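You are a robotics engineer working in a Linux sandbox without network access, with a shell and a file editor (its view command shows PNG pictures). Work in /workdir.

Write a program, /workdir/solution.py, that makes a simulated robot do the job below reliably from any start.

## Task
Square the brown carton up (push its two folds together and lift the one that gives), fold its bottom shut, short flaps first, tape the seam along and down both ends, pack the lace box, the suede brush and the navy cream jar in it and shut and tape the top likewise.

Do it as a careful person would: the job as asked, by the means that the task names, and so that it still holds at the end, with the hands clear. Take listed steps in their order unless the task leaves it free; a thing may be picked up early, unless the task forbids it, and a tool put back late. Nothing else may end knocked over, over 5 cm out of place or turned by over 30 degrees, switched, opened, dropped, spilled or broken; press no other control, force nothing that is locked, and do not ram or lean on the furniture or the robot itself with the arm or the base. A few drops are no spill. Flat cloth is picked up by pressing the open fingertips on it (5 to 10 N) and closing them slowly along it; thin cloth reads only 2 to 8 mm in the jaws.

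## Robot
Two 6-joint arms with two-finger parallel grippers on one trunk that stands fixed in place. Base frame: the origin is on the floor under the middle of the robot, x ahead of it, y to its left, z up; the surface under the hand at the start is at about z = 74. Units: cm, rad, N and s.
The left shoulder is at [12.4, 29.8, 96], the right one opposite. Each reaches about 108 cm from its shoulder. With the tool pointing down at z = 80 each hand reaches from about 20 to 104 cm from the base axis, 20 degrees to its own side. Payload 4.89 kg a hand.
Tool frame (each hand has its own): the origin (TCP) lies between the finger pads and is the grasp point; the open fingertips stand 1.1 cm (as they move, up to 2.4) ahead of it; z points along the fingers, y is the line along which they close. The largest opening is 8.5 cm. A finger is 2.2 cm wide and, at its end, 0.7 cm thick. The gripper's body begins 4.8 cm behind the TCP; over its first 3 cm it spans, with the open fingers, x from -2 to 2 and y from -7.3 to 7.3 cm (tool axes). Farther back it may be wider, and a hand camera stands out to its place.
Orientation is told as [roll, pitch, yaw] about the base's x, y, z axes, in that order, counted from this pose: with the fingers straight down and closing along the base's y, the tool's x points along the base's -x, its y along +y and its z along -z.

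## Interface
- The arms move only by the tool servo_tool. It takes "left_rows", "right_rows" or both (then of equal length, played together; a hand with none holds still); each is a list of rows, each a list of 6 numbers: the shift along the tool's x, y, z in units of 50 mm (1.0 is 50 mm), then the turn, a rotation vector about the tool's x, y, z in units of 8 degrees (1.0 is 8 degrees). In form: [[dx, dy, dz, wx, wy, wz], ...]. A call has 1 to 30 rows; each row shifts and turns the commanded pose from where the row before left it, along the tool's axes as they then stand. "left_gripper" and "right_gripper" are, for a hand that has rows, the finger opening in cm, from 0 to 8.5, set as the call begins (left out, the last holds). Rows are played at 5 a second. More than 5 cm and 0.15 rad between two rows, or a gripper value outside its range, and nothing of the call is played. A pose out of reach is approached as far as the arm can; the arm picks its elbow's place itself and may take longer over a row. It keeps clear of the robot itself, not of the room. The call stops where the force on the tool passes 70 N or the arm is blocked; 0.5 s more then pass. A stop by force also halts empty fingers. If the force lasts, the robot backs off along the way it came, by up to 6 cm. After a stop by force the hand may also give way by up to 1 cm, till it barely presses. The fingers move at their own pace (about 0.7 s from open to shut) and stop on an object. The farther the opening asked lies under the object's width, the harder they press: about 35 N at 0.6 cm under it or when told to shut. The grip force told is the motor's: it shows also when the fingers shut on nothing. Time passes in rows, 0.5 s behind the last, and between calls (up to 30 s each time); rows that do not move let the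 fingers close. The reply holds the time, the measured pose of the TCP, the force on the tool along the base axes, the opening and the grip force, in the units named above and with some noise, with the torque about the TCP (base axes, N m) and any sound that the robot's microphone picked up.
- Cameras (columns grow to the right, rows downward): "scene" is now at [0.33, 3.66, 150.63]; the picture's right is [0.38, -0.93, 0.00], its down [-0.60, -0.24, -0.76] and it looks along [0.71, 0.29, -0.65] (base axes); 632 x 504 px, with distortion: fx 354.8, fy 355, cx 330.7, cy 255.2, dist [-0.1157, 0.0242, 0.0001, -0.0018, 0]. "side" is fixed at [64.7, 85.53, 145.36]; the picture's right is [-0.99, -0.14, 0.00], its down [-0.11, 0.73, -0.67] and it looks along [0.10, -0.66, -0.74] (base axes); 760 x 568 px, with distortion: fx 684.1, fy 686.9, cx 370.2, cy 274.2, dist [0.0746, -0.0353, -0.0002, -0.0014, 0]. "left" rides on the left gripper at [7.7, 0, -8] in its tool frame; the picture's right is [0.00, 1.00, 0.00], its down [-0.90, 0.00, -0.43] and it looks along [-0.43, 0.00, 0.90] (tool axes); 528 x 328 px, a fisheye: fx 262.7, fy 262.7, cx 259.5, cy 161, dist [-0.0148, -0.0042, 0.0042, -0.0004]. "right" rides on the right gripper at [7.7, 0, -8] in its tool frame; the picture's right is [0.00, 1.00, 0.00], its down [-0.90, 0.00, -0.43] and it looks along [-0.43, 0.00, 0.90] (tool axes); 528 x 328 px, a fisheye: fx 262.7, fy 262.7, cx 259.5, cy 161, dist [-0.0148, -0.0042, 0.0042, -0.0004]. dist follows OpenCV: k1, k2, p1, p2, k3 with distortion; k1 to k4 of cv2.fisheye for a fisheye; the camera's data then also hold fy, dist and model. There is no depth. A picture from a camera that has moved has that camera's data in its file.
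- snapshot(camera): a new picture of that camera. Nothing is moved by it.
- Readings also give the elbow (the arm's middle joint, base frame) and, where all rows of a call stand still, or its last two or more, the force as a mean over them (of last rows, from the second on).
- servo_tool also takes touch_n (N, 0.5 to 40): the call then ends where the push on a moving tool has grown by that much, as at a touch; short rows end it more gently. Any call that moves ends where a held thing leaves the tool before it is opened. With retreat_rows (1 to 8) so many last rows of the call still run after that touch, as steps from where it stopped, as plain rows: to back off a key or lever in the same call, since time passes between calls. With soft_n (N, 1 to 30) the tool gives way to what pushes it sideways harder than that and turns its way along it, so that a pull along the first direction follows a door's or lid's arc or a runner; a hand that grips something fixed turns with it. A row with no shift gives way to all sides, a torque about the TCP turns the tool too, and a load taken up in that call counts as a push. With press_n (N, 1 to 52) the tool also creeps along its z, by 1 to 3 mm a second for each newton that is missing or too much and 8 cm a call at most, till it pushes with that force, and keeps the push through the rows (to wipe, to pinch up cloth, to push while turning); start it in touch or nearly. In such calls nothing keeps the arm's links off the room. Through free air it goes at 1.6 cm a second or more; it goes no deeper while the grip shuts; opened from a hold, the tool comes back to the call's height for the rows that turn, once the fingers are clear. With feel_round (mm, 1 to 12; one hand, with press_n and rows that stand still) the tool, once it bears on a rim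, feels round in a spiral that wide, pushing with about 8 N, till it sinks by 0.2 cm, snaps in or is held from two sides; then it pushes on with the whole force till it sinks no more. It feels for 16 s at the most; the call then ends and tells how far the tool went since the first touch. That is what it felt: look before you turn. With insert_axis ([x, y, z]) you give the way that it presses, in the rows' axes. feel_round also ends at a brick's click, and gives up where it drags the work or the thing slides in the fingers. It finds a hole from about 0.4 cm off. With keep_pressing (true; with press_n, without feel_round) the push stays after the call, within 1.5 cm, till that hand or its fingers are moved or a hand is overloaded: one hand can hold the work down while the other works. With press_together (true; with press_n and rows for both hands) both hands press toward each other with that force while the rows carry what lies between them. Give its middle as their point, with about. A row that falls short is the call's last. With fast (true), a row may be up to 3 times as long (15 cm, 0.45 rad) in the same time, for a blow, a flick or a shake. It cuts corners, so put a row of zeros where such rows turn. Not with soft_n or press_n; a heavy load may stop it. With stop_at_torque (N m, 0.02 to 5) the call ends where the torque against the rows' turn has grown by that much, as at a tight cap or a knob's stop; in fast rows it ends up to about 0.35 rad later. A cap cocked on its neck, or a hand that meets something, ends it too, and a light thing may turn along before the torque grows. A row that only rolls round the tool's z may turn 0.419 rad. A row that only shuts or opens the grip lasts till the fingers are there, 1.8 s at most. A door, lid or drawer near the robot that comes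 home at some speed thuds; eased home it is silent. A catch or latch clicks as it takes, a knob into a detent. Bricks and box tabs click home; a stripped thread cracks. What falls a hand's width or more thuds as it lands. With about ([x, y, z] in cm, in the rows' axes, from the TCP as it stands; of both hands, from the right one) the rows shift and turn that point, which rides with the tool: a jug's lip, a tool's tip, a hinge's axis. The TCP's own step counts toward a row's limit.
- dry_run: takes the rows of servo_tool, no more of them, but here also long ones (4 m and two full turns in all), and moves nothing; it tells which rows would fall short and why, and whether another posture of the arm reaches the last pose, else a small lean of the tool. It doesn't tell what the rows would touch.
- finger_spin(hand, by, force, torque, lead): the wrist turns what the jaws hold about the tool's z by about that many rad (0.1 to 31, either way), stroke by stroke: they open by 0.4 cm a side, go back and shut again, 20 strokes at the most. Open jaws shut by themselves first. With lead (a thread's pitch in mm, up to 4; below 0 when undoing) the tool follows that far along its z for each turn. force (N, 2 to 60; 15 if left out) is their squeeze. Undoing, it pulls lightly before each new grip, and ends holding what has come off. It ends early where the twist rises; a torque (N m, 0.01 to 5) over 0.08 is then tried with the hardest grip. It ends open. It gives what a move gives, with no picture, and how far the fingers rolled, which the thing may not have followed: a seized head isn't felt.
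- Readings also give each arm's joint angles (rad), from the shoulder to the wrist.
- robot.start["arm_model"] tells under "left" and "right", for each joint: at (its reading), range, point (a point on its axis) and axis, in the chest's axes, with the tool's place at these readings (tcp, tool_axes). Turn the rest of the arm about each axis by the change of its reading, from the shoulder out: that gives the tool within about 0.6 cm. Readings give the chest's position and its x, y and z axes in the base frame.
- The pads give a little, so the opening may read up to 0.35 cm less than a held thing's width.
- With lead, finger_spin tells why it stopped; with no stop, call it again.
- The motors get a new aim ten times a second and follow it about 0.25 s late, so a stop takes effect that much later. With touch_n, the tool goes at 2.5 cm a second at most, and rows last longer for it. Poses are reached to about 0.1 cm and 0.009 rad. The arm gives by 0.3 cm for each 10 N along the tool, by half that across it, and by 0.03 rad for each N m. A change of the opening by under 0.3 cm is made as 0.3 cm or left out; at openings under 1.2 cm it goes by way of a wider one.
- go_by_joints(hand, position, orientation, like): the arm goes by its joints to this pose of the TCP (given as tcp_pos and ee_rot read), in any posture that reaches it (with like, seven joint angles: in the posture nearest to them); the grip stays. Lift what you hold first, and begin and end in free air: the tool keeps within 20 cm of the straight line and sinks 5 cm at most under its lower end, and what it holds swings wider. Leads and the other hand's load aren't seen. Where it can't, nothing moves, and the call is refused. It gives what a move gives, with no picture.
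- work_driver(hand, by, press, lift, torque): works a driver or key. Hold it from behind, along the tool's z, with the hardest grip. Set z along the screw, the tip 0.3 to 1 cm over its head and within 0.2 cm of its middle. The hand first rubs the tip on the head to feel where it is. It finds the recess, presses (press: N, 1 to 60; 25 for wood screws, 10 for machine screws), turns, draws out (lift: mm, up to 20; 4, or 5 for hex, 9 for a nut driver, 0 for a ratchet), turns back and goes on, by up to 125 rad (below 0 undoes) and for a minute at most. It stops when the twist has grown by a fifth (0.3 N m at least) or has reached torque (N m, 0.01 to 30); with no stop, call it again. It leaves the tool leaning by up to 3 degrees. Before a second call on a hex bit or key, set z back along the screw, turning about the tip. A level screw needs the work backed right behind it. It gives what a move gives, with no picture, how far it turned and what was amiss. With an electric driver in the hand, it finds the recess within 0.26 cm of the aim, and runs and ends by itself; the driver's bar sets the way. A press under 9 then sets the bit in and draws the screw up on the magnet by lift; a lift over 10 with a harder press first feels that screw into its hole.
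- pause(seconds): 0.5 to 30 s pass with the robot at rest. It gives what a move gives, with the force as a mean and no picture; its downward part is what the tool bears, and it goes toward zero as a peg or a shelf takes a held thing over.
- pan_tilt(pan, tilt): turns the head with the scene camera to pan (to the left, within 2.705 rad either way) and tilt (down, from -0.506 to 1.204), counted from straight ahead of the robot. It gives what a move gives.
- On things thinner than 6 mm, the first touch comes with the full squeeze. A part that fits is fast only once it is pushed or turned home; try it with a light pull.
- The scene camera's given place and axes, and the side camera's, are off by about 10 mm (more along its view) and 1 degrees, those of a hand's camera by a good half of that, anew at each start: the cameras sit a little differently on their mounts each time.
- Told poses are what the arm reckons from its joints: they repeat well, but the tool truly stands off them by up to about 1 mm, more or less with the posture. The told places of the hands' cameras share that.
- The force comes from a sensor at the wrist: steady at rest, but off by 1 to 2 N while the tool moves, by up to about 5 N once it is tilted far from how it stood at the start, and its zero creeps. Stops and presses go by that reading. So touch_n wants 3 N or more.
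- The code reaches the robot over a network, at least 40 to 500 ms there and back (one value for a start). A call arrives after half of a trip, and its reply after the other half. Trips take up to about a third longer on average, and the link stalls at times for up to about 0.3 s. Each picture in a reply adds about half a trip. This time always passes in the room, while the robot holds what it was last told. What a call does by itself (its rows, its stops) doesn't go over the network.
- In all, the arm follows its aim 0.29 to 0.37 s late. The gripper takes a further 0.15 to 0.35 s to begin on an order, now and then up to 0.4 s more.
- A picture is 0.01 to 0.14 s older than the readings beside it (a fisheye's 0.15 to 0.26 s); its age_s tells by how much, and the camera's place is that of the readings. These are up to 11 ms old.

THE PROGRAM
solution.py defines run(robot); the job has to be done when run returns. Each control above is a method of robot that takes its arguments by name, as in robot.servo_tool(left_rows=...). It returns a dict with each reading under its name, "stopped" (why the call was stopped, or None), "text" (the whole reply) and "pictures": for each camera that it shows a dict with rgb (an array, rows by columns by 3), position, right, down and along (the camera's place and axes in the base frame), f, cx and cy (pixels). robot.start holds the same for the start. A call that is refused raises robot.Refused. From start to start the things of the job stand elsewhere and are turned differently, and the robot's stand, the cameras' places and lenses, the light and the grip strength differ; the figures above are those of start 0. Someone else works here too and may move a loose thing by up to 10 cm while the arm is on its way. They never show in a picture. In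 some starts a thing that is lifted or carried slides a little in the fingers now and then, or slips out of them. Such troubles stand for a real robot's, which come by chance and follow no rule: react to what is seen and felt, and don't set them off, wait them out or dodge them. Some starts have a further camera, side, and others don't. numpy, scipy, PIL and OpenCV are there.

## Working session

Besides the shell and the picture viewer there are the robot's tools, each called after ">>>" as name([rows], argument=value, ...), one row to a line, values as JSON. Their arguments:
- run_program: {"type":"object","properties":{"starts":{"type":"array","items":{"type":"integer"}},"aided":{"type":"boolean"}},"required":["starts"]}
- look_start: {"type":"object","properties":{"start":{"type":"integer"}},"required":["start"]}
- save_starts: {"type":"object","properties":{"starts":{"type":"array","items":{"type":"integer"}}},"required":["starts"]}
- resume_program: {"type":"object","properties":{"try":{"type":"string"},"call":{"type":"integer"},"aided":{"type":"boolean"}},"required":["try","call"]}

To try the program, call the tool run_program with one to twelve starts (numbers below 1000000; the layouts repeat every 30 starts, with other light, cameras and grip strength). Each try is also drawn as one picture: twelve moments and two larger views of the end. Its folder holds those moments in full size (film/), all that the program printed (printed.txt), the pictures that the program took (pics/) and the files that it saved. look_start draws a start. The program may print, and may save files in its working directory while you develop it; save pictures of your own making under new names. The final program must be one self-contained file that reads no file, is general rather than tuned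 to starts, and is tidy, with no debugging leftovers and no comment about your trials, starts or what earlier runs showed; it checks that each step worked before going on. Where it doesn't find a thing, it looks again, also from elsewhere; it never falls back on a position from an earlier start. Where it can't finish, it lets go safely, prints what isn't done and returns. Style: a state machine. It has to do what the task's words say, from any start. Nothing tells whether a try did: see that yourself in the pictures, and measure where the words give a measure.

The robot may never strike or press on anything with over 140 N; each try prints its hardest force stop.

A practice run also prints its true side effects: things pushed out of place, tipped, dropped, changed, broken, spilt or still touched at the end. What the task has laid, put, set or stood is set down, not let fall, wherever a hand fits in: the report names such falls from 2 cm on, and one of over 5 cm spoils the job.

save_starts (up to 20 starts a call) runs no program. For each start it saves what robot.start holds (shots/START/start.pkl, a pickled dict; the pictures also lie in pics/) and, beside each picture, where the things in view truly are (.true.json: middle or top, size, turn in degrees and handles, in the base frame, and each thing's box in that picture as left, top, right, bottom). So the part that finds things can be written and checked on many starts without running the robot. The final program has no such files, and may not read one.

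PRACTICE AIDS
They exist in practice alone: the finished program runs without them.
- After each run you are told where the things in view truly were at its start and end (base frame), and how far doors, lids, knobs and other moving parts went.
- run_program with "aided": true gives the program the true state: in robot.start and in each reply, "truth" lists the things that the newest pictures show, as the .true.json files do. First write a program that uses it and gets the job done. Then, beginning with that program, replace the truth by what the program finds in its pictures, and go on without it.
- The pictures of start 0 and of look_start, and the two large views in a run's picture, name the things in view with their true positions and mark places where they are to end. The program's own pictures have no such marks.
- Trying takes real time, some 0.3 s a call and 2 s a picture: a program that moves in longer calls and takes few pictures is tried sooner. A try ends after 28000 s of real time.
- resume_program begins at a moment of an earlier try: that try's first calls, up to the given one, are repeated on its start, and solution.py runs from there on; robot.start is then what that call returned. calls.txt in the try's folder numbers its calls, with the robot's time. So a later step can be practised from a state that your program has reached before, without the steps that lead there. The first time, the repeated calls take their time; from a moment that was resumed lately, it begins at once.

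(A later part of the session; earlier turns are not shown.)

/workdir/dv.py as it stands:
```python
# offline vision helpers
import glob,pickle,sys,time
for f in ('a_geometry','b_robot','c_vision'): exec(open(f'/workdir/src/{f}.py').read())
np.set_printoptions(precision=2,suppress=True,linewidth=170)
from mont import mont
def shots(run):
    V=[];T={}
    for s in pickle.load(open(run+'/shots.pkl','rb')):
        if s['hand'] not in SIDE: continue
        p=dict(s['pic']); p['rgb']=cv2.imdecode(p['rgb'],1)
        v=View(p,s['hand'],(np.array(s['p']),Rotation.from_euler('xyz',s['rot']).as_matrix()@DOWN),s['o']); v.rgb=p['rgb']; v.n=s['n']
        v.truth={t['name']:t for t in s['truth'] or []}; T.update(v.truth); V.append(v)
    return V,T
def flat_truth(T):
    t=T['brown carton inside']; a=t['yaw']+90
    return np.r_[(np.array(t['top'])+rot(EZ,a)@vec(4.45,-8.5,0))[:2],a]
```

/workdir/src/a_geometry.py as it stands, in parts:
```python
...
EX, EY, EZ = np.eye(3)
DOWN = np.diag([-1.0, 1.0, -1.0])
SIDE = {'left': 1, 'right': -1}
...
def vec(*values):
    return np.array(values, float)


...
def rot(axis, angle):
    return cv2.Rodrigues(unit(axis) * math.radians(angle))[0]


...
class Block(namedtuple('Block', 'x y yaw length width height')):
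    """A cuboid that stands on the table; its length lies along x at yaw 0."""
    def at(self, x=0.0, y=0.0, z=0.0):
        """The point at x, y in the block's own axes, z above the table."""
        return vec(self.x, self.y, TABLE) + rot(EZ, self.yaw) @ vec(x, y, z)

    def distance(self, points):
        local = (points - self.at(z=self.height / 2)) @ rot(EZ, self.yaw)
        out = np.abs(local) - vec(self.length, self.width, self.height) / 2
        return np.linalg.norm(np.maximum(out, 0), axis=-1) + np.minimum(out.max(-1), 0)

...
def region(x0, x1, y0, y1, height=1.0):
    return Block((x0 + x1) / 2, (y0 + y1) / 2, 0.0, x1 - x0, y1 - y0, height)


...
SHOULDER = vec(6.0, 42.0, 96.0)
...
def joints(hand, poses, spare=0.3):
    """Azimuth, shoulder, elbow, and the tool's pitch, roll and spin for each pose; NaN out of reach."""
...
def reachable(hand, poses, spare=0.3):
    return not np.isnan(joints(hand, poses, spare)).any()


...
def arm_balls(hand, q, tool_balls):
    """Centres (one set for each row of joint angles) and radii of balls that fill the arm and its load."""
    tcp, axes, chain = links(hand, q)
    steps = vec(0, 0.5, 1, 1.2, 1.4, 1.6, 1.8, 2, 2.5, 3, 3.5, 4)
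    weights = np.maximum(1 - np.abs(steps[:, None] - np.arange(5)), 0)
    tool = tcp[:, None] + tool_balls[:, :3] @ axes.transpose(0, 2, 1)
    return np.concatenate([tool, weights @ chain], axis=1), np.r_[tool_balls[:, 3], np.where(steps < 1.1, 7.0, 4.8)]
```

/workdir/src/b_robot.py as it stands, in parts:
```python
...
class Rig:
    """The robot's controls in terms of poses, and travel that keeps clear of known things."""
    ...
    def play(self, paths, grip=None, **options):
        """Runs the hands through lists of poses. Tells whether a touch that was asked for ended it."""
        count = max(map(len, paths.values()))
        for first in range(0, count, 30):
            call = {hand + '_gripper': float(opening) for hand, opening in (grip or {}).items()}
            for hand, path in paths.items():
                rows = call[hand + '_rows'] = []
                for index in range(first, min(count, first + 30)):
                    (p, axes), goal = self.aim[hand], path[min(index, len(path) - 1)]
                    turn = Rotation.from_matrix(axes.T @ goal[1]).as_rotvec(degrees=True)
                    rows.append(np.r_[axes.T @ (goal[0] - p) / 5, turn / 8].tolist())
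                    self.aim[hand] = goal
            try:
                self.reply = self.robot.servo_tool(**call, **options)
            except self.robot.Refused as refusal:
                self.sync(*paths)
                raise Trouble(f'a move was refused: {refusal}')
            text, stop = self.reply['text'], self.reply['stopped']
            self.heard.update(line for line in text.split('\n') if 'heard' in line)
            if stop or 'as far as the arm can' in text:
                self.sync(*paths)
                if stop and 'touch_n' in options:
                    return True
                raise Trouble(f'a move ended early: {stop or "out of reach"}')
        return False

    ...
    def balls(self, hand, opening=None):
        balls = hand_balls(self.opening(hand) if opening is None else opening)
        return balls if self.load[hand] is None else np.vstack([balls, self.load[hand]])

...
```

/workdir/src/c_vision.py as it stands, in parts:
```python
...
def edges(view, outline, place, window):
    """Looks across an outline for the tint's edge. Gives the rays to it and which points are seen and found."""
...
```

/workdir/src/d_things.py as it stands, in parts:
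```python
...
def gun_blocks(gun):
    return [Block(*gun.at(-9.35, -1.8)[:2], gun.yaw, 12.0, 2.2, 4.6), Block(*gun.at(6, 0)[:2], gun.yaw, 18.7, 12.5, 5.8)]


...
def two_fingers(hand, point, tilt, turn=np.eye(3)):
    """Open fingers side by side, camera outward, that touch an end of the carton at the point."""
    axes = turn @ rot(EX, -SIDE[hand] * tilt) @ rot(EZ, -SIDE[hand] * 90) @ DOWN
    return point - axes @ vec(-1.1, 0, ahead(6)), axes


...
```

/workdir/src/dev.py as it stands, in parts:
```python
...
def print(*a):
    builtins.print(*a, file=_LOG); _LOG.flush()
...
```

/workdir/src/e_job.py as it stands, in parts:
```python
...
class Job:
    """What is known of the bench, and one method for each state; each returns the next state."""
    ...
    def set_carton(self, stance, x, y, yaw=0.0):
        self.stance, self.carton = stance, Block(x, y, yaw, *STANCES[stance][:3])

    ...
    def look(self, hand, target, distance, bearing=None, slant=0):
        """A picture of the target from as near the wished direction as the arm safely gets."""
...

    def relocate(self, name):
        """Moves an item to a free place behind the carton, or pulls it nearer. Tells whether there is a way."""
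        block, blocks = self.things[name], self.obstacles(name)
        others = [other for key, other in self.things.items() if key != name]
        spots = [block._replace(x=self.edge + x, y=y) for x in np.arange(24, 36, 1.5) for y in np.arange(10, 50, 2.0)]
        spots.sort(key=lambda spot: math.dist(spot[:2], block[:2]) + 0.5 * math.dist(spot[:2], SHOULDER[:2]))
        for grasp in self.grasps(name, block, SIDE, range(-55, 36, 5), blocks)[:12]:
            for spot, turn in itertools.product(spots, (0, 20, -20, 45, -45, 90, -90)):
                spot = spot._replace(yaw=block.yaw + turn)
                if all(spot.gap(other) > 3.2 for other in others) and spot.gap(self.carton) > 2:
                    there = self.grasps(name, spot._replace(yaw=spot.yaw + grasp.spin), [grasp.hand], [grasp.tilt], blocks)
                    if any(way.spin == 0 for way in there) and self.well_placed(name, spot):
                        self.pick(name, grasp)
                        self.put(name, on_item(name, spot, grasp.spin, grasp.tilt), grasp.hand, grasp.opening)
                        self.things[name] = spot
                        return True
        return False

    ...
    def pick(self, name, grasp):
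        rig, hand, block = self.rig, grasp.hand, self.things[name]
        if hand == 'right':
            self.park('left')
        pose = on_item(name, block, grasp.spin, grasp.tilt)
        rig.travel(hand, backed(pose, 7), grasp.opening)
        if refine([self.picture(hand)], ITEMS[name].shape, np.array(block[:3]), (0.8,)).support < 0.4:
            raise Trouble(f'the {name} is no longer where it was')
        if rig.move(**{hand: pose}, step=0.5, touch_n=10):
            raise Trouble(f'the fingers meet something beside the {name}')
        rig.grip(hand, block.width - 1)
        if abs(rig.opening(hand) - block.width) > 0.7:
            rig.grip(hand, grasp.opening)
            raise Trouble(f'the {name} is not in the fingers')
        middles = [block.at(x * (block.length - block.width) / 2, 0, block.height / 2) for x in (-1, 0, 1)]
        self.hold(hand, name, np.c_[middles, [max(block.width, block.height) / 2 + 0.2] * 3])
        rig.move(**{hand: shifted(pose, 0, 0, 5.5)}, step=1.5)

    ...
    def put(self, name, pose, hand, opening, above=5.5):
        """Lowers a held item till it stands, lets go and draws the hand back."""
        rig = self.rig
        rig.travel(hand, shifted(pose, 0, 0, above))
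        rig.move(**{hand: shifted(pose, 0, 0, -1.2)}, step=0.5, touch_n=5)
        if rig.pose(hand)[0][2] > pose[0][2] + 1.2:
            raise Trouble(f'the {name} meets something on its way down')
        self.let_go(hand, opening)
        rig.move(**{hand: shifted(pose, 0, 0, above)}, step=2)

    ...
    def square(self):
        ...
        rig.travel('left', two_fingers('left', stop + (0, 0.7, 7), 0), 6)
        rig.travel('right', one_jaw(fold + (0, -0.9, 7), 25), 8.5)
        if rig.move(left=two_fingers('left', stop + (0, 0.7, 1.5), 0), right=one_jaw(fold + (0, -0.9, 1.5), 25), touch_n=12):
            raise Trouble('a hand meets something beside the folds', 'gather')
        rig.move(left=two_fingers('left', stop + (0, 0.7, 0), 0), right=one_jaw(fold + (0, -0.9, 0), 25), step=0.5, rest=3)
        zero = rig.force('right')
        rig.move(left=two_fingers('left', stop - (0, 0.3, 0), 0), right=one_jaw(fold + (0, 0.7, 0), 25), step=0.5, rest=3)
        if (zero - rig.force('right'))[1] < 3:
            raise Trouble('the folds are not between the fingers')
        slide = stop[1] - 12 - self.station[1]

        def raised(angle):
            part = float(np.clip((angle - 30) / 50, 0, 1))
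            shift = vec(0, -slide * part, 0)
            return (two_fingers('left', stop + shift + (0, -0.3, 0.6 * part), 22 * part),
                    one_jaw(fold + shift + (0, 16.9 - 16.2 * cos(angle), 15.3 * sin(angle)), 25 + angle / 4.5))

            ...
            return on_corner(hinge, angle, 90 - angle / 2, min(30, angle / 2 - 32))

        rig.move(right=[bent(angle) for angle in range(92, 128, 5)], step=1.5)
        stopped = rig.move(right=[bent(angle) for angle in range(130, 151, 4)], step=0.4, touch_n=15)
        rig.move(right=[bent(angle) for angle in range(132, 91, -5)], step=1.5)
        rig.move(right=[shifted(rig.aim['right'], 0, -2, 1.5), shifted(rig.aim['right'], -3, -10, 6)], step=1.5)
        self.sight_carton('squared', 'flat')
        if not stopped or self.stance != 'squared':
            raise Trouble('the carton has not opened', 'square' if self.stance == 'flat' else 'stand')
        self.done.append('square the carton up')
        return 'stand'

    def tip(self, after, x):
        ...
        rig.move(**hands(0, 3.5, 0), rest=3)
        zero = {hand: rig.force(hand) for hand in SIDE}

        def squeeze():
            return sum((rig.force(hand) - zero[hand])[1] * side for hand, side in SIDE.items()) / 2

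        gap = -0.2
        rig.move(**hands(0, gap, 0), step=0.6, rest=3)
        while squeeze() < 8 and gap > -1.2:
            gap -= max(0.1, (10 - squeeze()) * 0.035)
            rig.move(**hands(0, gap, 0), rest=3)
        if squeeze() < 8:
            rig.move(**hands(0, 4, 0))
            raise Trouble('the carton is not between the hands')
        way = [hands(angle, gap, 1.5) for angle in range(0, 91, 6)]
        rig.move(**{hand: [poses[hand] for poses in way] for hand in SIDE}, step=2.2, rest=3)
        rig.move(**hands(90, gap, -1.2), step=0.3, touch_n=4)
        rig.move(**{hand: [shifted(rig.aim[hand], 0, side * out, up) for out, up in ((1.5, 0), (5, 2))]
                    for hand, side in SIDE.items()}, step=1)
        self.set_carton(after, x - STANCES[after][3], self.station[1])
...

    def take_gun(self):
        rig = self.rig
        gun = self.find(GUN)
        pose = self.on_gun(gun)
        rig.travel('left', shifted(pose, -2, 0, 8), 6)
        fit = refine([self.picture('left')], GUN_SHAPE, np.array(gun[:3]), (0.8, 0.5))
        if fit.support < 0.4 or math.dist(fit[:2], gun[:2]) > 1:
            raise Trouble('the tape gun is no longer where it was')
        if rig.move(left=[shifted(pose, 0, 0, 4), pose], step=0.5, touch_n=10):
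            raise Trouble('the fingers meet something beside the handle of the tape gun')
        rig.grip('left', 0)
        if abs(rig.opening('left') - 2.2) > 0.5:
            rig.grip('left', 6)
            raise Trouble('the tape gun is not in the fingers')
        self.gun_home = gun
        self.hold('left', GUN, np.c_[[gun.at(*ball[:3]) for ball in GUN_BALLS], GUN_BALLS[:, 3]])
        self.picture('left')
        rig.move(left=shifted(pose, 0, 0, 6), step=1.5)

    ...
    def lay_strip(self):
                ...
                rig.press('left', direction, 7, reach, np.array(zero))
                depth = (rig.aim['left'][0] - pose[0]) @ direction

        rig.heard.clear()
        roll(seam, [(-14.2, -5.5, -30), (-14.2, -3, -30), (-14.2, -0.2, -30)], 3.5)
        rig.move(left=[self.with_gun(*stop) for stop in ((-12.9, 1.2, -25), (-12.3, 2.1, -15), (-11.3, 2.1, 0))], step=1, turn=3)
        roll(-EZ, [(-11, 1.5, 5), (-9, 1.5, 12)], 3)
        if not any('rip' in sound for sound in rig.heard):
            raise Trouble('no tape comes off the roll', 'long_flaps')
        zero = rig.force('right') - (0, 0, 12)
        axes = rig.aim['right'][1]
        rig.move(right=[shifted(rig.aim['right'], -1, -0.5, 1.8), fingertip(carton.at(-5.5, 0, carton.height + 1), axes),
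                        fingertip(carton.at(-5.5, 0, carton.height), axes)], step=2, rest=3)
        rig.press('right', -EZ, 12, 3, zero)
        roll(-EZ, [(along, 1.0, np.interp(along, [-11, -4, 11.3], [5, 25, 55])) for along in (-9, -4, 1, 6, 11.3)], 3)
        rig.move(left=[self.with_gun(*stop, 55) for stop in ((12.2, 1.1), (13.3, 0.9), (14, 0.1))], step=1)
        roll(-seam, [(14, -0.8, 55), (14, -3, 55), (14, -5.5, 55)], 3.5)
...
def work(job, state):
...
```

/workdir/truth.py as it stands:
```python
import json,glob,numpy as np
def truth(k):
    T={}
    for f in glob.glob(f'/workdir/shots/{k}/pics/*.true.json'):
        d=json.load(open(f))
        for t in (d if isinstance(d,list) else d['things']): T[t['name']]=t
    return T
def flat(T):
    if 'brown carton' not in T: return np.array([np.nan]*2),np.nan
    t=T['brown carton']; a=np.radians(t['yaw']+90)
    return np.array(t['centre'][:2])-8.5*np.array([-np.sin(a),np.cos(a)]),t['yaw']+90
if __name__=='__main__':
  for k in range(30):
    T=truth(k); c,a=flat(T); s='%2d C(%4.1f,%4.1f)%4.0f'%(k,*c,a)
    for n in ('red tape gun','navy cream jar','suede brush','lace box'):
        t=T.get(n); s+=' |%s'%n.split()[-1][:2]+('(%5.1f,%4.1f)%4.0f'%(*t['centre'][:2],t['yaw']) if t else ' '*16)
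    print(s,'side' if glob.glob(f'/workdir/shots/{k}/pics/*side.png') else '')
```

```bash
cd /workdir; head -12 runs/023_start7/calls.txt | cut -c1-200; ls runs/023_start7 runs/022_start3; cat runs/022_start3/printed.txt | head -30; python3 truth.py; python3 -c "
from truth import *
T=truth(3)
for k,v in T.items(): print(k,{a:b for a,b in v.items() if a not in('name','box')})"
```

```text
1 2.3 s servo_tool
2 4.2 s servo_tool
3 4.5 s snapshot
4 8.6 s servo_tool
5 8.9 s snapshot
6 12.7 s servo_tool
7 13.0 s snapshot
8 20.1 s servo_tool
9 23.1 s servo_tool
10 23.4 s snapshot
11 27.9 s servo_tool
12 31.3 s servo_tool
runs/022_start3:
calls.txt
film
film.png
log.txt
pics
printed.txt
solution.py

runs/023_start7:
calls.txt
film
film.png
log.txt
pics
printed.txt
shots.pkl
solution.py
 0 C(79.7,29.2) -18 |gu                 |ja( 65.3, 7.6) 144 |br( 81.3, 3.4)  -2 |bo( 95.2,12.1)  95 side
 1 C(82.3,27.5)   0 |gu                 |ja( 72.3, 1.3) -90 |br( 83.8, 0.2) -24 |bo( 98.7,-0.7)  54 side
 2 C(84.4,28.1)  -8 |gu                 |ja( 75.1, 4.9)  -8 |br( 87.3,-2.8) 102 |bo( 97.9,-2.3) -88 side
 3 C(82.3,27.5)   0 |gu( 87.2,57.4)  10 |ja( 70.8,-0.4)  89 |br( 83.3, 1.3)  -2 |bo( 94.8,-1.2) 107 side
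 4 C( nan, nan) nan |gu                 |ja( 69.9,-0.4) 156 |br( 82.1, 1.3)  -9 |bo( 99.0, 9.0) -53 side
 5 C(80.7,28.0)  28 |gu                 |ja( 72.8,-0.7)-126 |br( 89.1, 6.2)  18 |bo(100.8, 3.9)  35 side
 6 C(77.3,27.5)   0 |gu                 |ja( 63.6,-1.4) -18 |br( 79.8, 2.4)  34 |bo( 93.6, 0.6) 112 side
 7 C(84.2,26.7)  -3 |gu                 |ja( 77.2, 3.2) -24 |br( 88.3, 0.3)   3 |bo(104.8, 4.1)-177 side
 8 C(82.3,27.5)   0 |gu                 |ja( 70.7,-2.7)  80 |br( 80.0, 1.8)-154 |bo( 99.9, 2.7) 168 side
 9 C(87.4,30.0)   5 |gu                 |ja( 73.9, 2.9)  39 |br( 86.1, 2.3) -98 |bo( 98.3, 6.7)-159 side
10 C(78.9,27.2) -15 |gu                 |ja( 71.7, 2.8)-104 |br( 81.7,-1.8)-157 |bo( 93.4, 0.5) 130 side
11 C(80.6,29.9)  -2 |gu                 |ja( 73.8, 6.8)  59 |br( 85.7, 2.2) -70 |bo( 98.2, 5.4)-124 side
12 C(77.9,30.1)   4 |gu                 |ja( 68.6, 3.9)  85 |br( 79.4, 6.7) -17 |bo(100.0, 8.8) 103 side
13 C(72.3,36.3)   0 |gu                 |ja( 65.9,11.1) -55 |br( 85.9,10.2) -99 |bo( 95.5,10.6)-173 side
14 C(71.3,32.8)   2 |gu                 |ja( 64.4, 8.8) -64 |br( 80.5, 6.8)  52 |bo( 93.3,17.9) -83 side
15 C(77.3,24.5)  -9 |gu( 87.4,57.9)   8 |ja( 68.4, 1.2) 136 |br( 77.5,-2.1)  83 |bo( 93.4, 8.6)  84 side
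16 C(73.4,25.1)   5 |gu                 |ja( 67.1, 0.3)-147 |br( 80.8,-0.1) 142 |bo( 95.6,11.2)-142 side
17 C( nan, nan) nan |gu                 |ja( 64.8, 7.9)-115 |br( 82.0, 3.2)-171 |bo( 98.8, 7.7) -13 side
18 C(82.3,27.5)   0 |gu                 |ja( 66.6, 0.9) -15 |br( 79.3,-0.2) -20 |bo( 95.7,-2.3) -25 side
19 C(82.3,27.5)   0 |gu                 |ja( 70.4, 1.9)-117 |br( 85.0,-0.1) 164 |bo( 96.0,-1.4) 110 side
20 C( nan, nan) nan |gu                 |ja( 78.2, 7.7) -66 |br( 87.9,-1.5) -98 |bo( 96.7,-1.6) 122 side
21 C( nan, nan) nan |gu                 |ja( 68.2, 6.4) -90 |br( 78.1, 2.8)-172 |bo( 95.9, 3.1) -50 side
22 C(83.8,26.7) -14 |gu                 |ja( 69.1, 3.4)-155 |br(100.9, 5.3)  84 |bo( 78.3, 1.4)   5 side
23 C(75.8,30.3)   5 |gu                 |ja( 73.4, 6.9) -18 |br( 85.4, 7.5)-180 |bo( 97.8, 7.5) -77 side
24 C(72.4,25.8)  -2 |gu                 |ja( 68.6, 1.4) -67 |br( 78.6, 1.9) 165 |bo( 98.1,-1.1)   8 side
25 C(80.9,26.7)  20 |gu                 |ja( 66.5, 6.0)-126 |br( 81.4,-1.3) 137 |bo(100.1, 6.6)  73 side
26 C(77.3,27.5)   0 |gu( 82.2,57.4)  10 |ja( 76.2,-2.5)  88 |br( 90.0,-2.8)  48 |bo( 96.0, 7.9) 100 side
27 C(79.2,27.0)  14 |gu                 |ja( 67.9, 1.6) -92 |br( 78.5,-0.6)  33 |bo( 94.5,-1.2)  -2 side
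28 C(80.6,24.9)   6 |gu( 83.2,58.2)  11 |ja( 71.4, 0.6)  81 |br( 81.3,-1.4)-135 |bo( 93.9, 1.7)  22 side
29 C( nan, nan) nan |gu                 |ja( 71.5,-1.5)  98 |br( 94.0,-0.7)-116 |bo(103.0, 2.3) 100 side
brown carton {'centre': [82.3, 36.0, 74.2], 'size': [24.0, 10.1, 0.4], 'yaw': -90.0, 'tilt': 0, 'foot_top_z': [74.0, 74.3]}
lace box {'centre': [94.8, -1.2, 75.4], 'size': [8.5, 4.2, 2.6], 'yaw': 107.0, 'tilt': 1, 'foot_top_z': [74.0, 76.8]}
brown carton inside {'top': [77.9, 36.0, 82.8], 'size': [22.8, 15.8], 'yaw': -90.0}
suede brush {'centre': [83.3, 1.3, 76.0], 'size': [10.0, 3.6, 4.0], 'yaw': -2.0, 'tilt': 0, 'foot_top_z': [74.0, 78.0]}
navy cream jar {'centre': [70.8, -0.4, 76.1], 'size': [4.8, 4.8, 4.2], 'yaw': 89.0, 'tilt': 0, 'foot_top_z': [74.0, 78.2]}
brown carton left bottom flap {'centre': [73.3, 39.5, 74.9], 'handles': [[69.8, 36.8, 75.0]], 'moves': 'turns', 'axis': [0.0, -1.0, 0.03], 'pivot': [77.6, 39.5, 74.9], 'now': 0.0, 'shut_open': [90.0, 0.0]}
brown carton front bottom flap {'centre': [72.9, 36.0, 74.2], 'handles': [[69.5, 39.9, 74.2]], 'moves': 'turns', 'axis': [0.0, 1.0, 0.0], 'pivot': [77.2, 36.0, 74.2], 'now': 0.0, 'shut_open': [90.0, 0.0]}
brown carton left wall {'centre': [82.3, 39.5, 74.9], 'moves': 'turns', 'axis': [-1.0, 0.0, 0.0], 'pivot': [82.3, 31.0, 75.0], 'now': 2.0, 'shut_open': [90.0, 0.0]}
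brown carton back bottom flap {'centre': [72.9, 19.0, 75.2], 'handles': [[69.4, 15.1, 75.2]], 'moves': 'turns', 'axis': [0.0, -1.0, 0.0], 'pivot': [77.2, 19.0, 75.2], 'now': 0.0, 'shut_open': [90.0, 0.0]}
brown carton right bottom flap {'centre': [73.3, 15.5, 74.5], 'handles': [[69.8, 18.2, 74.4]], 'moves': 'turns', 'axis': [0.0, 1.0, -0.03], 'pivot': [77.6, 15.5, 74.5], 'now': -0.0, 'shut_open': [90.0, 0.0]}
red tape gun {'centre': [87.2, 57.4, 76.9], 'size': [30.7, 12.5, 5.8], 'yaw': 10.0, 'tilt': 0, 'foot_top_z': [74.0, 79.8], 'handles': [[78.3, 54.0, 76.9]]}
brown carton left top flap {'centre': [91.3, 39.5, 74.9], 'handles': [[94.8, 39.5, 74.9]], 'moves': 'turns', 'axis': [0.0, 1.0, -0.03], 'pivot': [87.0, 39.5, 74.9], 'now': 0.0, 'shut_open': [90.0, 0.0]}
brown carton back wall {'centre': [82.3, 19.0, 75.2], 'moves': 'turns', 'axis': [-1.0, 0.0, 0.0], 'pivot': [82.3, 7.0, 75.0], 'now': 178.0, 'shut_open': [90.0, 0.0]}
```

```bash
cd /workdir; cat > src/dev.py <<'EOF'


# ================= dev hooks
import builtins, pickle, os, sys, json, time, traceback
_LOG = open('log.txt', 'w'); _TR = open('trace.txt', 'w')
def print(*a):
    builtins.print(*a, file=_LOG); _LOG.flush(); builtins.print('##', *a, file=_TR); _TR.flush()
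def note(*a):
    builtins.print('   #', *a, file=_TR); _TR.flush()
np.set_printoptions(precision=2, suppress=True, linewidth=200)
CFG = json.load(open('/workdir/tmp/cfg.json'))
def _f(v, n=1): return '(' + ','.join('%.*f' % (n, x) for x in v) + ')'
class Spy:
    def __init__(s, robot, n=0):
        s.r = robot; s.start = robot.start; s.Refused = robot.Refused; s.n = n; s.last = robot.start; s.truth = {}; s.shots = open('shots.pkl', 'wb'); s.state = ''
    def brief(s):
        out = []
        for k, t in s.truth.items():
            if 'now' in t: out.append(''.join(w[0] for w in k.split()[2:]) + '%.0f' % t['now'])
        return ' '.join(sorted(out))
    def __getattr__(s, name):
        f = getattr(s.r, name)
        def call(**kw):
            st = [fr for fr in traceback.extract_stack()[:-1] if fr.name not in ('play', 'move', 'work', 'run', 'wrapped') and 'solution' in fr.filename]
            who = '>'.join('%s:%d' % (fr.name, fr.lineno) for fr in st[-3:])
            rep = f(**kw); s.n += 1
            tr = rep.get('truth')
            if tr:
                if isinstance(tr, dict): tr = tr.get('things', tr)
                for t in tr: s.truth[t['name']] = t
            if name == 'snapshot':
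                h = kw['camera']; p = dict(rep['pictures'][h]); p['rgb'] = cv2.imencode('.png', np.asarray(p['rgb']))[1]
                pickle.dump(dict(pic=p, hand=h, n=s.n, truth=tr, state=s.state, who=who, **({'p': s.last[h + '_tcp_pos'], 'rot': s.last[h + '_ee_rot'], 'o': s.last[h + '_opening']} if h in SIDE else {})), s.shots); s.shots.flush()
                builtins.print(s.n, who, 'PIC', h, s.brief(), file=_TR)
            else:
                s.last = rep
                hs = [h for h in SIDE if h + '_rows' in kw]
                txt = ' '.join('%s%s F%s o%.1f' % (h[0].upper(), _f(rep[h + '_tcp_pos']), _f(rep[h + '_contact_force']), rep[h + '_opening']) for h in hs)
                extra = [l for l in rep['text'].split('\n') if 'heard' in l or 'as far as' in l or 'left the' in l]
                builtins.print(s.n, 't%.0f' % rep.get('clock', 0), who, len(kw.get(hs[0] + '_rows')) if hs else name, txt, ('STOP ' + str(rep['stopped'])[:70]) if rep['stopped'] else '', *extra, file=_TR)
            _TR.flush()
            return rep
        return call
def _dump(job, state, spy):
    d = {k: v for k, v in job.__dict__.items() if k != 'rig'}
    def plain(v):
        if isinstance(v, Block): return ('Block', tuple(v))
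        if isinstance(v, dict) and not isinstance(v, Counter): return {k: plain(x) for k, x in v.items()}
        if isinstance(v, list): return [plain(x) for x in v]
        if isinstance(v, tuple) and hasattr(v, '_fields'): return (type(v).__name__, tuple(v))
        return v
    pickle.dump((state, plain(d), job.rig.aim, job.rig.load, spy.last if spy.n else None and 0), open('job_%d.pkl' % spy.n, 'wb')) if False else None
    pickle.dump((state, plain(d), job.rig.aim, job.rig.load, {k: v for k, v in spy.last.items() if k not in ('pictures', 'truth')}), open('job_%d.pkl' % spy.n, 'wb'))
def _load(v):
    if isinstance(v, tuple) and len(v) == 2 and isinstance(v[0], str) and v[0] in globals() and isinstance(v[1], tuple): return globals()[v[0]](*v[1])
    if isinstance(v, dict) and not isinstance(v, Counter): return {k: _load(x) for k, x in v.items()}
    if isinstance(v, list): return [_load(x) for x in v]
    return v
class _Stop(Exception): pass
def run(robot):
    resumed = 'arm_model' not in robot.start
    spy = Spy(robot, CFG['call'] if resumed else 0)
    state = 'survey'
    if resumed:
        state, d, aim, load, last = pickle.load(open('/workdir/runs/%s/job_%d.pkl' % (CFG['try'], CFG['call']), 'rb'))
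        spy.start = spy.last = last
    job = Job(spy)
    if resumed:
        job.__dict__.update(_load(d)); job.rig.load = load; job.rig.aim = aim; state = CFG.get('state') or state
    for name in STATES:
        def wrapped(fn=getattr(job, name), name=name):
            _dump(job, name, spy); spy.state = name
            print('[%d t%.0f cpu%.0f] %s' % (spy.n, spy.last.get('clock', 0), time.process_time(), name), job.stance, _f(job.carton[:3]) if job.carton else '', spy.brief())
            if name + ':' + job.end == CFG.get('stop') or name == CFG.get('stop'): raise _Stop
            return fn()
        setattr(job, name, wrapped)
    try:
        work(job, state)
    except _Stop:
        pass
    except Exception:
        print(traceback.format_exc())
    print('[%d t%.0f] end' % (spy.n, spy.last.get('clock', 0)), spy.brief())
EOF
python3 - <<'EOF'
import re
s=open('/workdir/src/dev.py').read()
s=s.replace("    pickle.dump((state, plain(d), job.rig.aim, job.rig.load, spy.last if spy.n else None and 0), open('job_%d.pkl' % spy.n, 'wb')) if False else None\n","")
s=s.replace("CFG = json","STATES = globals().get('STATES') or 'survey align gather square stand short_flaps long_flaps tape inspect lay_over set_upright pack finish'.split()\nCFG = json")
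open('/workdir/src/dev.py','w').write(s)
s=open('/workdir/dv.py').read()
s=s.replace("for s in pickle.load(open(run+'/shots.pkl','rb')):","for s in raw(run):").replace("def shots(run):","""def raw(run):
    f=open(run+'/shots.pkl','rb'); out=[]
    while True:
        try: x=pickle.load(f)
        except EOFError: return out
        out+=x if isinstance(x,list) else [x]
def shots(run):""").replace("v.n=s['n']","v.n=s['n']; v.state=s.get('state'); v.who=s.get('who')").replace("'c_vision')","'c_vision','d_things')")
open('/workdir/dv.py','w').write(s)
EOF
cat > b.sh <<'EOF'
# usage: sh b.sh [stop] [try call [state]]
cd /workdir; cat src/a_geometry.py src/b_robot.py src/c_vision.py src/d_things.py src/e_job.py src/dev.py > solution.py
python3 - "$@" <<'PY'
import sys,json
a=sys.argv[1:]+[None]*4
json.dump({'stop':a[0],'try':a[1],'call':int(a[2] or 0),'state':a[3]},open('/workdir/tmp/cfg.json','w'))
PY
python3 -m pyflakes solution.py 2>/dev/null | head; python3 -c "import ast;ast.parse(open('solution.py').read())"
EOF
sh b.sh; cat tmp/cfg.json; python3 -c "import pyflakes" 
```

```text
{"stop": null, "try": null, "call": 0, "state": null}Traceback (most recent call last):
  File "<string>", line 1, in <module>
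    import pyflakes
ModuleNotFoundError: No module named 'pyflakes'
```

```bash
cd /workdir; cat > mock.py <<'EOF'
# kinematic mock: python3 mock.py [layouts] [stop state]
import sys,re,time,traceback,pickle
src=''.join(open(f'/workdir/src/{f}.py').read() for f in ('a_geometry','b_robot','c_vision','d_things','e_job'))
IGN=['not between','has not opened','not in the fingers','no longer where','no tape comes','meets something on its way']
def sub(m):
    return 'pass #' if any(k in m.group(0) for k in IGN) else m.group(0)
src=re.sub(r"raise Trouble\(.*",sub,src).replace('while squeeze() < 8 and','while False and').replace('if squeeze() < 8:','if False:')
open('/workdir/tmp/mock_src.py','w').write(src)
exec(compile(src,'/workdir/tmp/mock_src.py','exec'))
np.set_printoptions(precision=1,suppress=True,linewidth=170)
import truth as TR
class Mock:
    class Refused(Exception): pass
    def __init__(s):
        s.p={'left':(vec(44.5,46.9,100.7),DOWN),'right':(vec(60,-8,98.6),DOWN)}; s.o=dict(left=8.5,right=8.5); s.start=s.reply(); s.n=0; s.rows=0; s.warn={}
    def reply(s):
        r=dict(text='',stopped=None)
        for h in SIDE:
            r[h+'_tcp_pos']=s.p[h][0]; r[h+'_ee_rot']=Rotation.from_matrix(s.p[h][1]@DOWN.T).as_euler('xyz'); r[h+'_contact_force']=[0,0,0]; r[h+'_opening']=s.o[h]
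        return r
    def w(s,what,val):
        who='>'.join('%s:%d'%(f.name,f.lineno) for f in traceback.extract_stack() if 'mock_src' in f.filename and f.name not in('work','play','move'))
        k=(what,s.job.end,who); s.warn[k]=min(s.warn.get(k,99),round(float(val),1))
    def servo_tool(s,**kw):
        s.n+=1; n=max(len(kw.get(h+'_rows',[])) for h in SIDE); s.rows+=n
        for h in SIDE: s.o[h]=kw.get(h+'_gripper',s.o[h])
        for i in range(n):
            for h in SIDE:
                if h+'_rows' in kw:
                    r=np.array(kw[h+'_rows'][i]); p,R=s.p[h]
                    if np.linalg.norm(r[:3])>1 or np.linalg.norm(r[3:])*8>8.59: s.w('long row',0)
                    s.p[h]=p+R@r[:3]*5,R@Rotation.from_rotvec(r[3:]*8,degrees=True).as_matrix()
                    if not reachable(h,[s.p[h]],0):
                        q=joints(h,[s.p[h]],None)[0]; s.w('reach %s %s'%(h,'spin' if abs(q[5])>3.02 else 'roll' if abs(q[4])>1.3 else 'elbow' if q[2]>2.7 else 'span'),0)
            B={h:arm_balls(h,joints(h,[s.p[h]],None),s.job.rig.balls(h,s.o[h])) for h in SIDE}
            d=(np.linalg.norm(B['left'][0][0][:,None]-B['right'][0][0],axis=-1)-B['left'][1][:,None]-B['right'][1]).min()
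            if d<1: s.w('arms',d)
            for h in SIDE:
                if h+'_rows' not in kw: continue
                c,r=B[h][0][0],B[h][1]
                for j,b in enumerate(s.job.furniture):
                    d=(b.distance(c)-r).min()
                    if d<0.3: s.w('furn%d '%j+h,d)
                for nm,b in s.job.things.items():
                    if nm in s.job.held.values(): continue
                    d=min((x.distance(c)-r).min() for x in (gun_blocks(b) if nm==GUN else [b]))
                    if d<0.2 and not any(f.name in('pick','put','pull','take_gun','put_gun') for f in traceback.extract_stack()): s.w(nm+' '+h,d)
                big=r>1.9
                d=(region(s.job.edge,200,-90,90,0).distance(c[big])-r[big]).min()
                if d<0.3: s.w('table '+h,d)
                if s.job.carton is not None:
                    d=(s.job.carton.distance(c[r>3])-r[r>3]).min()
                    if d<0.3: s.w('carton '+h,d)
        return s.reply()
EDGES={}
def layout(k):
    T=TR.truth(k); c,a=TR.flat(T)
    if np.isnan(a): c,a=(82,28),0
    return T,c,a
def make(k,E,mat=None,gun=None):
    T,c,a=layout(k); m=Mock(); job=m.job=Job(m)
    mat=1 if mat is None else mat
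    job.edge=edge=E
    job.furniture = [region(edge + 43, 160, -90, 50, 32), region(edge + 39, 160, -90, mat - 3, 22),region(edge + 12, edge + 35, -90, mat - 4.5, 4.5), region(edge, 160, -90, mat - 36, 14)]
    job.set_carton('flat',*c,a)
    for n in ITEMS: job.things[n]=Block(*T[n]['centre'][:2],T[n]['yaw'],*ITEMS[n].size)
    g=T.get('red tape gun'); job.things[GUN]=Block(*(g['centre'][:2] if g else gun or (E+24,max(58,c[1]+30.5))),g['yaw'] if g else 10,30.7,12.5,5.8)
    x=edge+10.5; job.station=vec(x, min(32, math.sqrt(97.5 ** 2 - (x - SHOULDER[0]) ** 2) - SHOULDER[1]))
    job.picture=lambda h:None
    def sight(*st):
        job.look('left',job.carton.at(z=STANCES[st[0]][2]),28+8*(st[0]=='flat'),180,0); return job.carton
    job.sight_carton=sight
    def find(n):
        b=job.things[n]; job.look('left',b.at(-4*(n==GUN),0,b.height),32 if n==GUN else 25,180,0); return b
    job.find=find
    return m,job
def refine(v,s,p,*a): return Fit(*p,1)
Rig.press=lambda s,h,d,f,r,zero=None: np.zeros(3)
def edge_of(k):
    T=TR.truth(k)
    return T
if __name__=='__main__':
    ks=[int(x) for x in sys.argv[1].split(',')] if sys.argv[1]!='all' else range(30)
    stop=sys.argv[2] if len(sys.argv)>2 else None
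    ES=pickle.load(open('/workdir/tmp/edges.pkl','rb'))
    for k in ks:
        E,mat=ES[k]; m,job=make(k,E,mat); t=time.time(); state='align'; seq=[]
        for nm in ('relocate','pull'):
            def wr(n,f=getattr(job,nm),nm=nm):
                t0=time.time(); r=f(n); seq.append('%s(%s)%s%s[%.0fs]'%(nm[:3],n.split()[-1],'' if r else '-',np.array(job.things[n][:3]) if r else '',time.time()-t0)); return r
            setattr(job,nm,wr)
        try:
            while state and state!=stop and len(seq)<40:
                if state not in('gather',) : seq.append(state[:3])
                state=getattr(job,state)()
        except Trouble as e: seq.append('TROUBLE '+str(e))
        print(k,'E',E,'st',job.station,' '.join(seq),'calls',m.n,'rows',m.rows,'%.0fs'%(time.time()-t))
        for key,v in m.warn.items(): print('     ',*key,v)
EOF
python3 - <<'EOF'
import sys; sys.path.insert(0,'/workdir')
from truth import *
import collections
names=collections.Counter()
for k in range(30):
    T=truth(k); names.update(n for n in T if 'carton' not in n)
print(names)
for k in range(30):
    T=truth(k); print(k,[(n,t.get('centre',t.get('top'))[:2]) for n,t in T.items() if 'cloth' in n or 'mat' in n])
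EOF
```

```text
Counter({'lace box': 30, 'suede brush': 30, 'navy cream jar': 30, 'polishing cloth': 23, 'brown cream jar': 4, 'black cream jar': 4, 'red tape gun': 4, 'shiny stud': 2, 'shine brush': 1, 'dauber brush': 1, 'shine caddy': 1, 'sole brush': 1})
0 [('polishing cloth', [81.1, -15.9])]
1 [('polishing cloth', [86.1, -20.9])]
2 [('polishing cloth', [86.1, -20.9])]
3 []
4 []
5 [('polishing cloth', [86.1, -20.9])]
6 [('polishing cloth', [81.1, -20.9])]
7 []
8 [('polishing cloth', [86.1, -20.9])]
9 []
10 [('polishing cloth', [86.1, -20.9])]
11 [('polishing cloth', [81.1, -15.9])]
12 [('polishing cloth', [86.1, -15.9])]
13 [('polishing cloth', [81.1, -10.9])]
14 [('polishing cloth', [81.1, -15.9])]
15 []
16 [('polishing cloth', [86.1, -20.9])]
17 [('polishing cloth', [81.1, -15.9])]
18 [('polishing cloth', [86.1, -20.9])]
19 []
20 [('polishing cloth', [86.1, -20.9])]
21 [('polishing cloth', [81.1, -15.8])]
22 [('polishing cloth', [86.1, -20.9])]
23 [('polishing cloth', [81.1, -15.9])]
24 [('polishing cloth', [81.1, -20.9])]
25 []
26 [('polishing cloth', [81.1, -20.9])]
27 [('polishing cloth', [86.1, -20.9])]
28 [('polishing cloth', [81.1, -20.9])]
29 [('polishing cloth', [86.1, -20.9])]
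```

```bash
cd /workdir; python3 - <<'EOF'
import sys,pickle; sys.path.insert(0,'/workdir')
from truth import *
ES={}
for k in range(30):
    T=truth(k); t=T.get('polishing cloth')
    if t: c=t.get('centre',t.get('top')); ES[k]=(round(c[0]-22.4,1),round(c[1]+16.9,1))
    else: ES[k]=({7:68.7,9:68.7,15:58.7}.get(k,63.7),-4)
pickle.dump(ES,open('tmp/edges.pkl','wb'))
EOF
time python3 mock.py 3,7,13 2>&1 | cut -c1-420
```

```text
3 E 63.7 st [74.2 27.7] ali ali rel(jar)[89.2 10.  89. ][2s] rel(box)[ 93.7  18.  152. ][0s] squ sta sho lon tap ins lay set pac pac pac TROUBLE the left hand cannot reach [69. 29. 99.] calls 164 rows 1826 9s
      table left bottom gather:902>relocate:869>put:941 -2.2
      table left bottom gather:902>relocate:869>put:944>let_go:934>grip:235 -2.2
      carton right bottom square:984 -3.0
      carton right bottom square:985 -2.3
      carton right bottom short_flaps:1069 -3.7
      carton left bottom short_flaps:1069 -3.3
      carton left bottom short_flaps:1071 -2.2
      carton right bottom short_flaps:1071 -2.7
      carton right bottom long_flaps:1097 -0.7
      carton left bottom long_flaps:1097 -0.6
      carton left bottom long_flaps:1101 -0.9
      carton right bottom long_flaps:1101 -3.4
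      arms bottom long_flaps:1101 -0.5
      arms bottom long_flaps:1105 0.0
      arms bottom tape:1201>lay_strip:1161 -2.2
      arms bottom tape:1201>lay_strip:1176>roll:1170 -1.8
      arms bottom tape:1201>lay_strip:1178>roll:1170 0.7
      arms bottom tape:1201>lay_strip:1183 0.7
      table left bottom tape:1202>put_gun:1138 -0.9
      table left bottom tape:1202>put_gun:1139>let_go:934>grip:235 -0.9
      carton left top pack:1232>put:941 -9.6
      table left top pack:1232>put:941 -1.5
      table left top pack:1232>put:944>let_go:934>grip:235 -1.5
      carton left top pack:1232>put:944>let_go:934>grip:235 -9.6
      carton left top pack:1232>put:945 -7.8
7 E 68.7 st [79.2 22.4] ali ali rel(jar)[ 94.2  34.  -44. ][8s] rel(brush)-[11s] rel(box)-[0s] pul(brush)[79.4  4.8  3. ][0s] rel(brush)-[10s] rel(box)-[0s] pul(brush)-[0s] pul(box)[  95.5    7.7 -177. ][0s] rel(brush)-[8s] rel(box)[  97.2   42.  -222. ][1s] rel(brush)-[9s] pul(brush)-[0s] TROUBLE there is no way to move the suede brush calls 53 rows 478 50s
      table left bottom gather:902>relocate:869>put:941 -2.2
      table left bottom gather:902>relocate:869>put:944>let_go:934>grip:235 -2.2
13 E 58.7 st [69.2 32. ] ali ali rel(jar)[ 85.7  22.  -55. ][4s] rel(box)[  91.7   28.  -218. ][0s] squ sta TROUBLE the left hand cannot reach [62. 51. 87.] calls 45 rows 450 6s
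      table left bottom gather:902>relocate:869>put:941 -2.2
      table left bottom gather:902>relocate:869>put:944>let_go:934>grip:235 -2.2
      carton right bottom square:984 -3.0
      carton right bottom square:985 -2.3
real	1m5.032s
user	1m4.700s
sys	0m0.384s
```

```bash
cd /workdir; cat > tmp/t1.py <<'EOF'
import sys; sys.argv=['x']
exec(open('/workdir/mock.py').read().split("if __name__")[0])
np.set_printoptions(precision=2)
import json
st=pickle.load(open('/workdir/shots/3/start.pkl','rb'))
for h in SIDE: print(h,[j['range'] for j in st['arm_model'][h]['joints']] if 'joints' in st['arm_model'][h] else st['arm_model'][h].keys())
for E,y in ((58.7,32),(63.7,27.7),(68.7,22.4)):
  for tilt,pitch in ((35,-72),(30,-70)):
    for hand,side in SIDE.items():
        out=[]
        for a,c in ((0,vec(E+4.5,y,82.8)),(45,vec(E+7,y,90)),(90,vec(E+10.5,y,87.6))):
            turn=rot(EY,a); p=two_fingers(hand,c+(0,side*12.3,0),tilt,turn@rot(EY,pitch))
            out.append(joints(hand,[p],None)[0])
        print(E,tilt,hand,*out)
EOF
python3 tmp/t1.py
```

```text
left dict_keys(['at', 'range', 'point', 'axis', 'slides', 'tcp', 'tool_axes'])
right dict_keys(['at', 'range', 'point', 'axis', 'slides', 'tcp', 'tool_axes'])
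58.7 35 left [ 0.78  0.87  2.31 -0.54 -1.27 -2.4 ] [ 0.6   0.33  2.02  0.02 -0.75 -2.33] [ 0.44  0.68  1.33  0.55 -0.42 -2.03]
58.7 35 right [ 0.66  1.11  1.58 -1.31 -0.02  1.38] [ 0.54  0.75  1.52 -0.7   0.3   1.07] [ 0.42  0.97  0.92 -0.    0.68  1.05]
58.7 30 left [ 0.76  0.88  2.33 -0.69 -1.18 -2.23] [ 0.57  0.31  2.02 -0.05 -0.67 -2.24] [ 0.41  0.68  1.3   0.53 -0.35 -1.98]
58.7 30 right [ 0.69  1.09  1.58 -1.27 -0.14  1.35] [ 0.56  0.74  1.47 -0.63  0.23  1.05] [0.44 1.02 0.79 0.07 0.62 1.06]
63.7 35 left [ 0.62  0.95  2.15 -0.87 -1.17 -2.05] [ 0.48  0.42  1.92 -0.09 -0.75 -2.17] [ 0.36  0.77  1.18  0.51 -0.46 -1.96]
63.7 35 right [ 0.55  1.11  1.57 -1.31  0.09  1.41] [ 0.45  0.76  1.48 -0.67  0.36  1.14] [0.35 1.03 0.8  0.05 0.68 1.14]
63.7 30 left [ 0.6   0.93  2.19 -0.92 -1.06 -1.97] [ 0.45  0.4   1.92 -0.14 -0.66 -2.09] [ 0.33  0.78  1.14  0.5  -0.39 -1.91]
63.7 30 right [ 0.58  1.09  1.58 -1.27 -0.03  1.38] [ 0.47  0.75  1.44 -0.61  0.28  1.13] [0.37 1.09 0.64 0.12 0.61 1.15]
68.7 35 left [ 0.46  0.99  2.   -1.05 -1.04 -1.84] [ 0.36  0.51  1.8  -0.19 -0.73 -2.01] [ 0.28  0.87  0.99  0.47 -0.5  -1.87]
68.7 35 right [ 0.43  1.12  1.56 -1.31  0.2   1.44] [ 0.35  0.78  1.44 -0.64  0.42  1.23] [0.27 1.1  0.64 0.11 0.67 1.24]
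68.7 30 left [ 0.43  0.96  2.05 -1.06 -0.92 -1.81] [ 0.33  0.49  1.8  -0.23 -0.63 -1.95] [ 0.25  0.89  0.94  0.47 -0.42 -1.83]
68.7 30 right [ 0.46  1.09  1.58 -1.27  0.09  1.42] [ 0.37  0.77  1.41 -0.59  0.34  1.21] [0.29 1.18 0.45 0.17 0.6  1.24]
```

```bash
cd /workdir; python3 -c "
import pickle
st=pickle.load(open('/workdir/shots/3/start.pkl','rb'))
print(st['arm_model']['left']['range'])"; grep -n "tilt\|-70" old/st.py | head -30
```

```text
[[-2.96706, 2.96706], [-1.65806, 1.95477], [0.0, 0.0], [0.03491, 2.86234], [-1.15192, 4.76475], [-2.96706, 2.96706], [-3.05433, 3.05433]]
4:def edge_hand(h,point,tilt,pitch=0,o=6.0,G=np.eye(3),corner=-1):
7:    R=G@rot(EY,pitch)@rot(EX,-s*tilt)@rot(EZ,-s*90)@DOWN
48:def turn(b,c0,c1,off,p0=-70):
```

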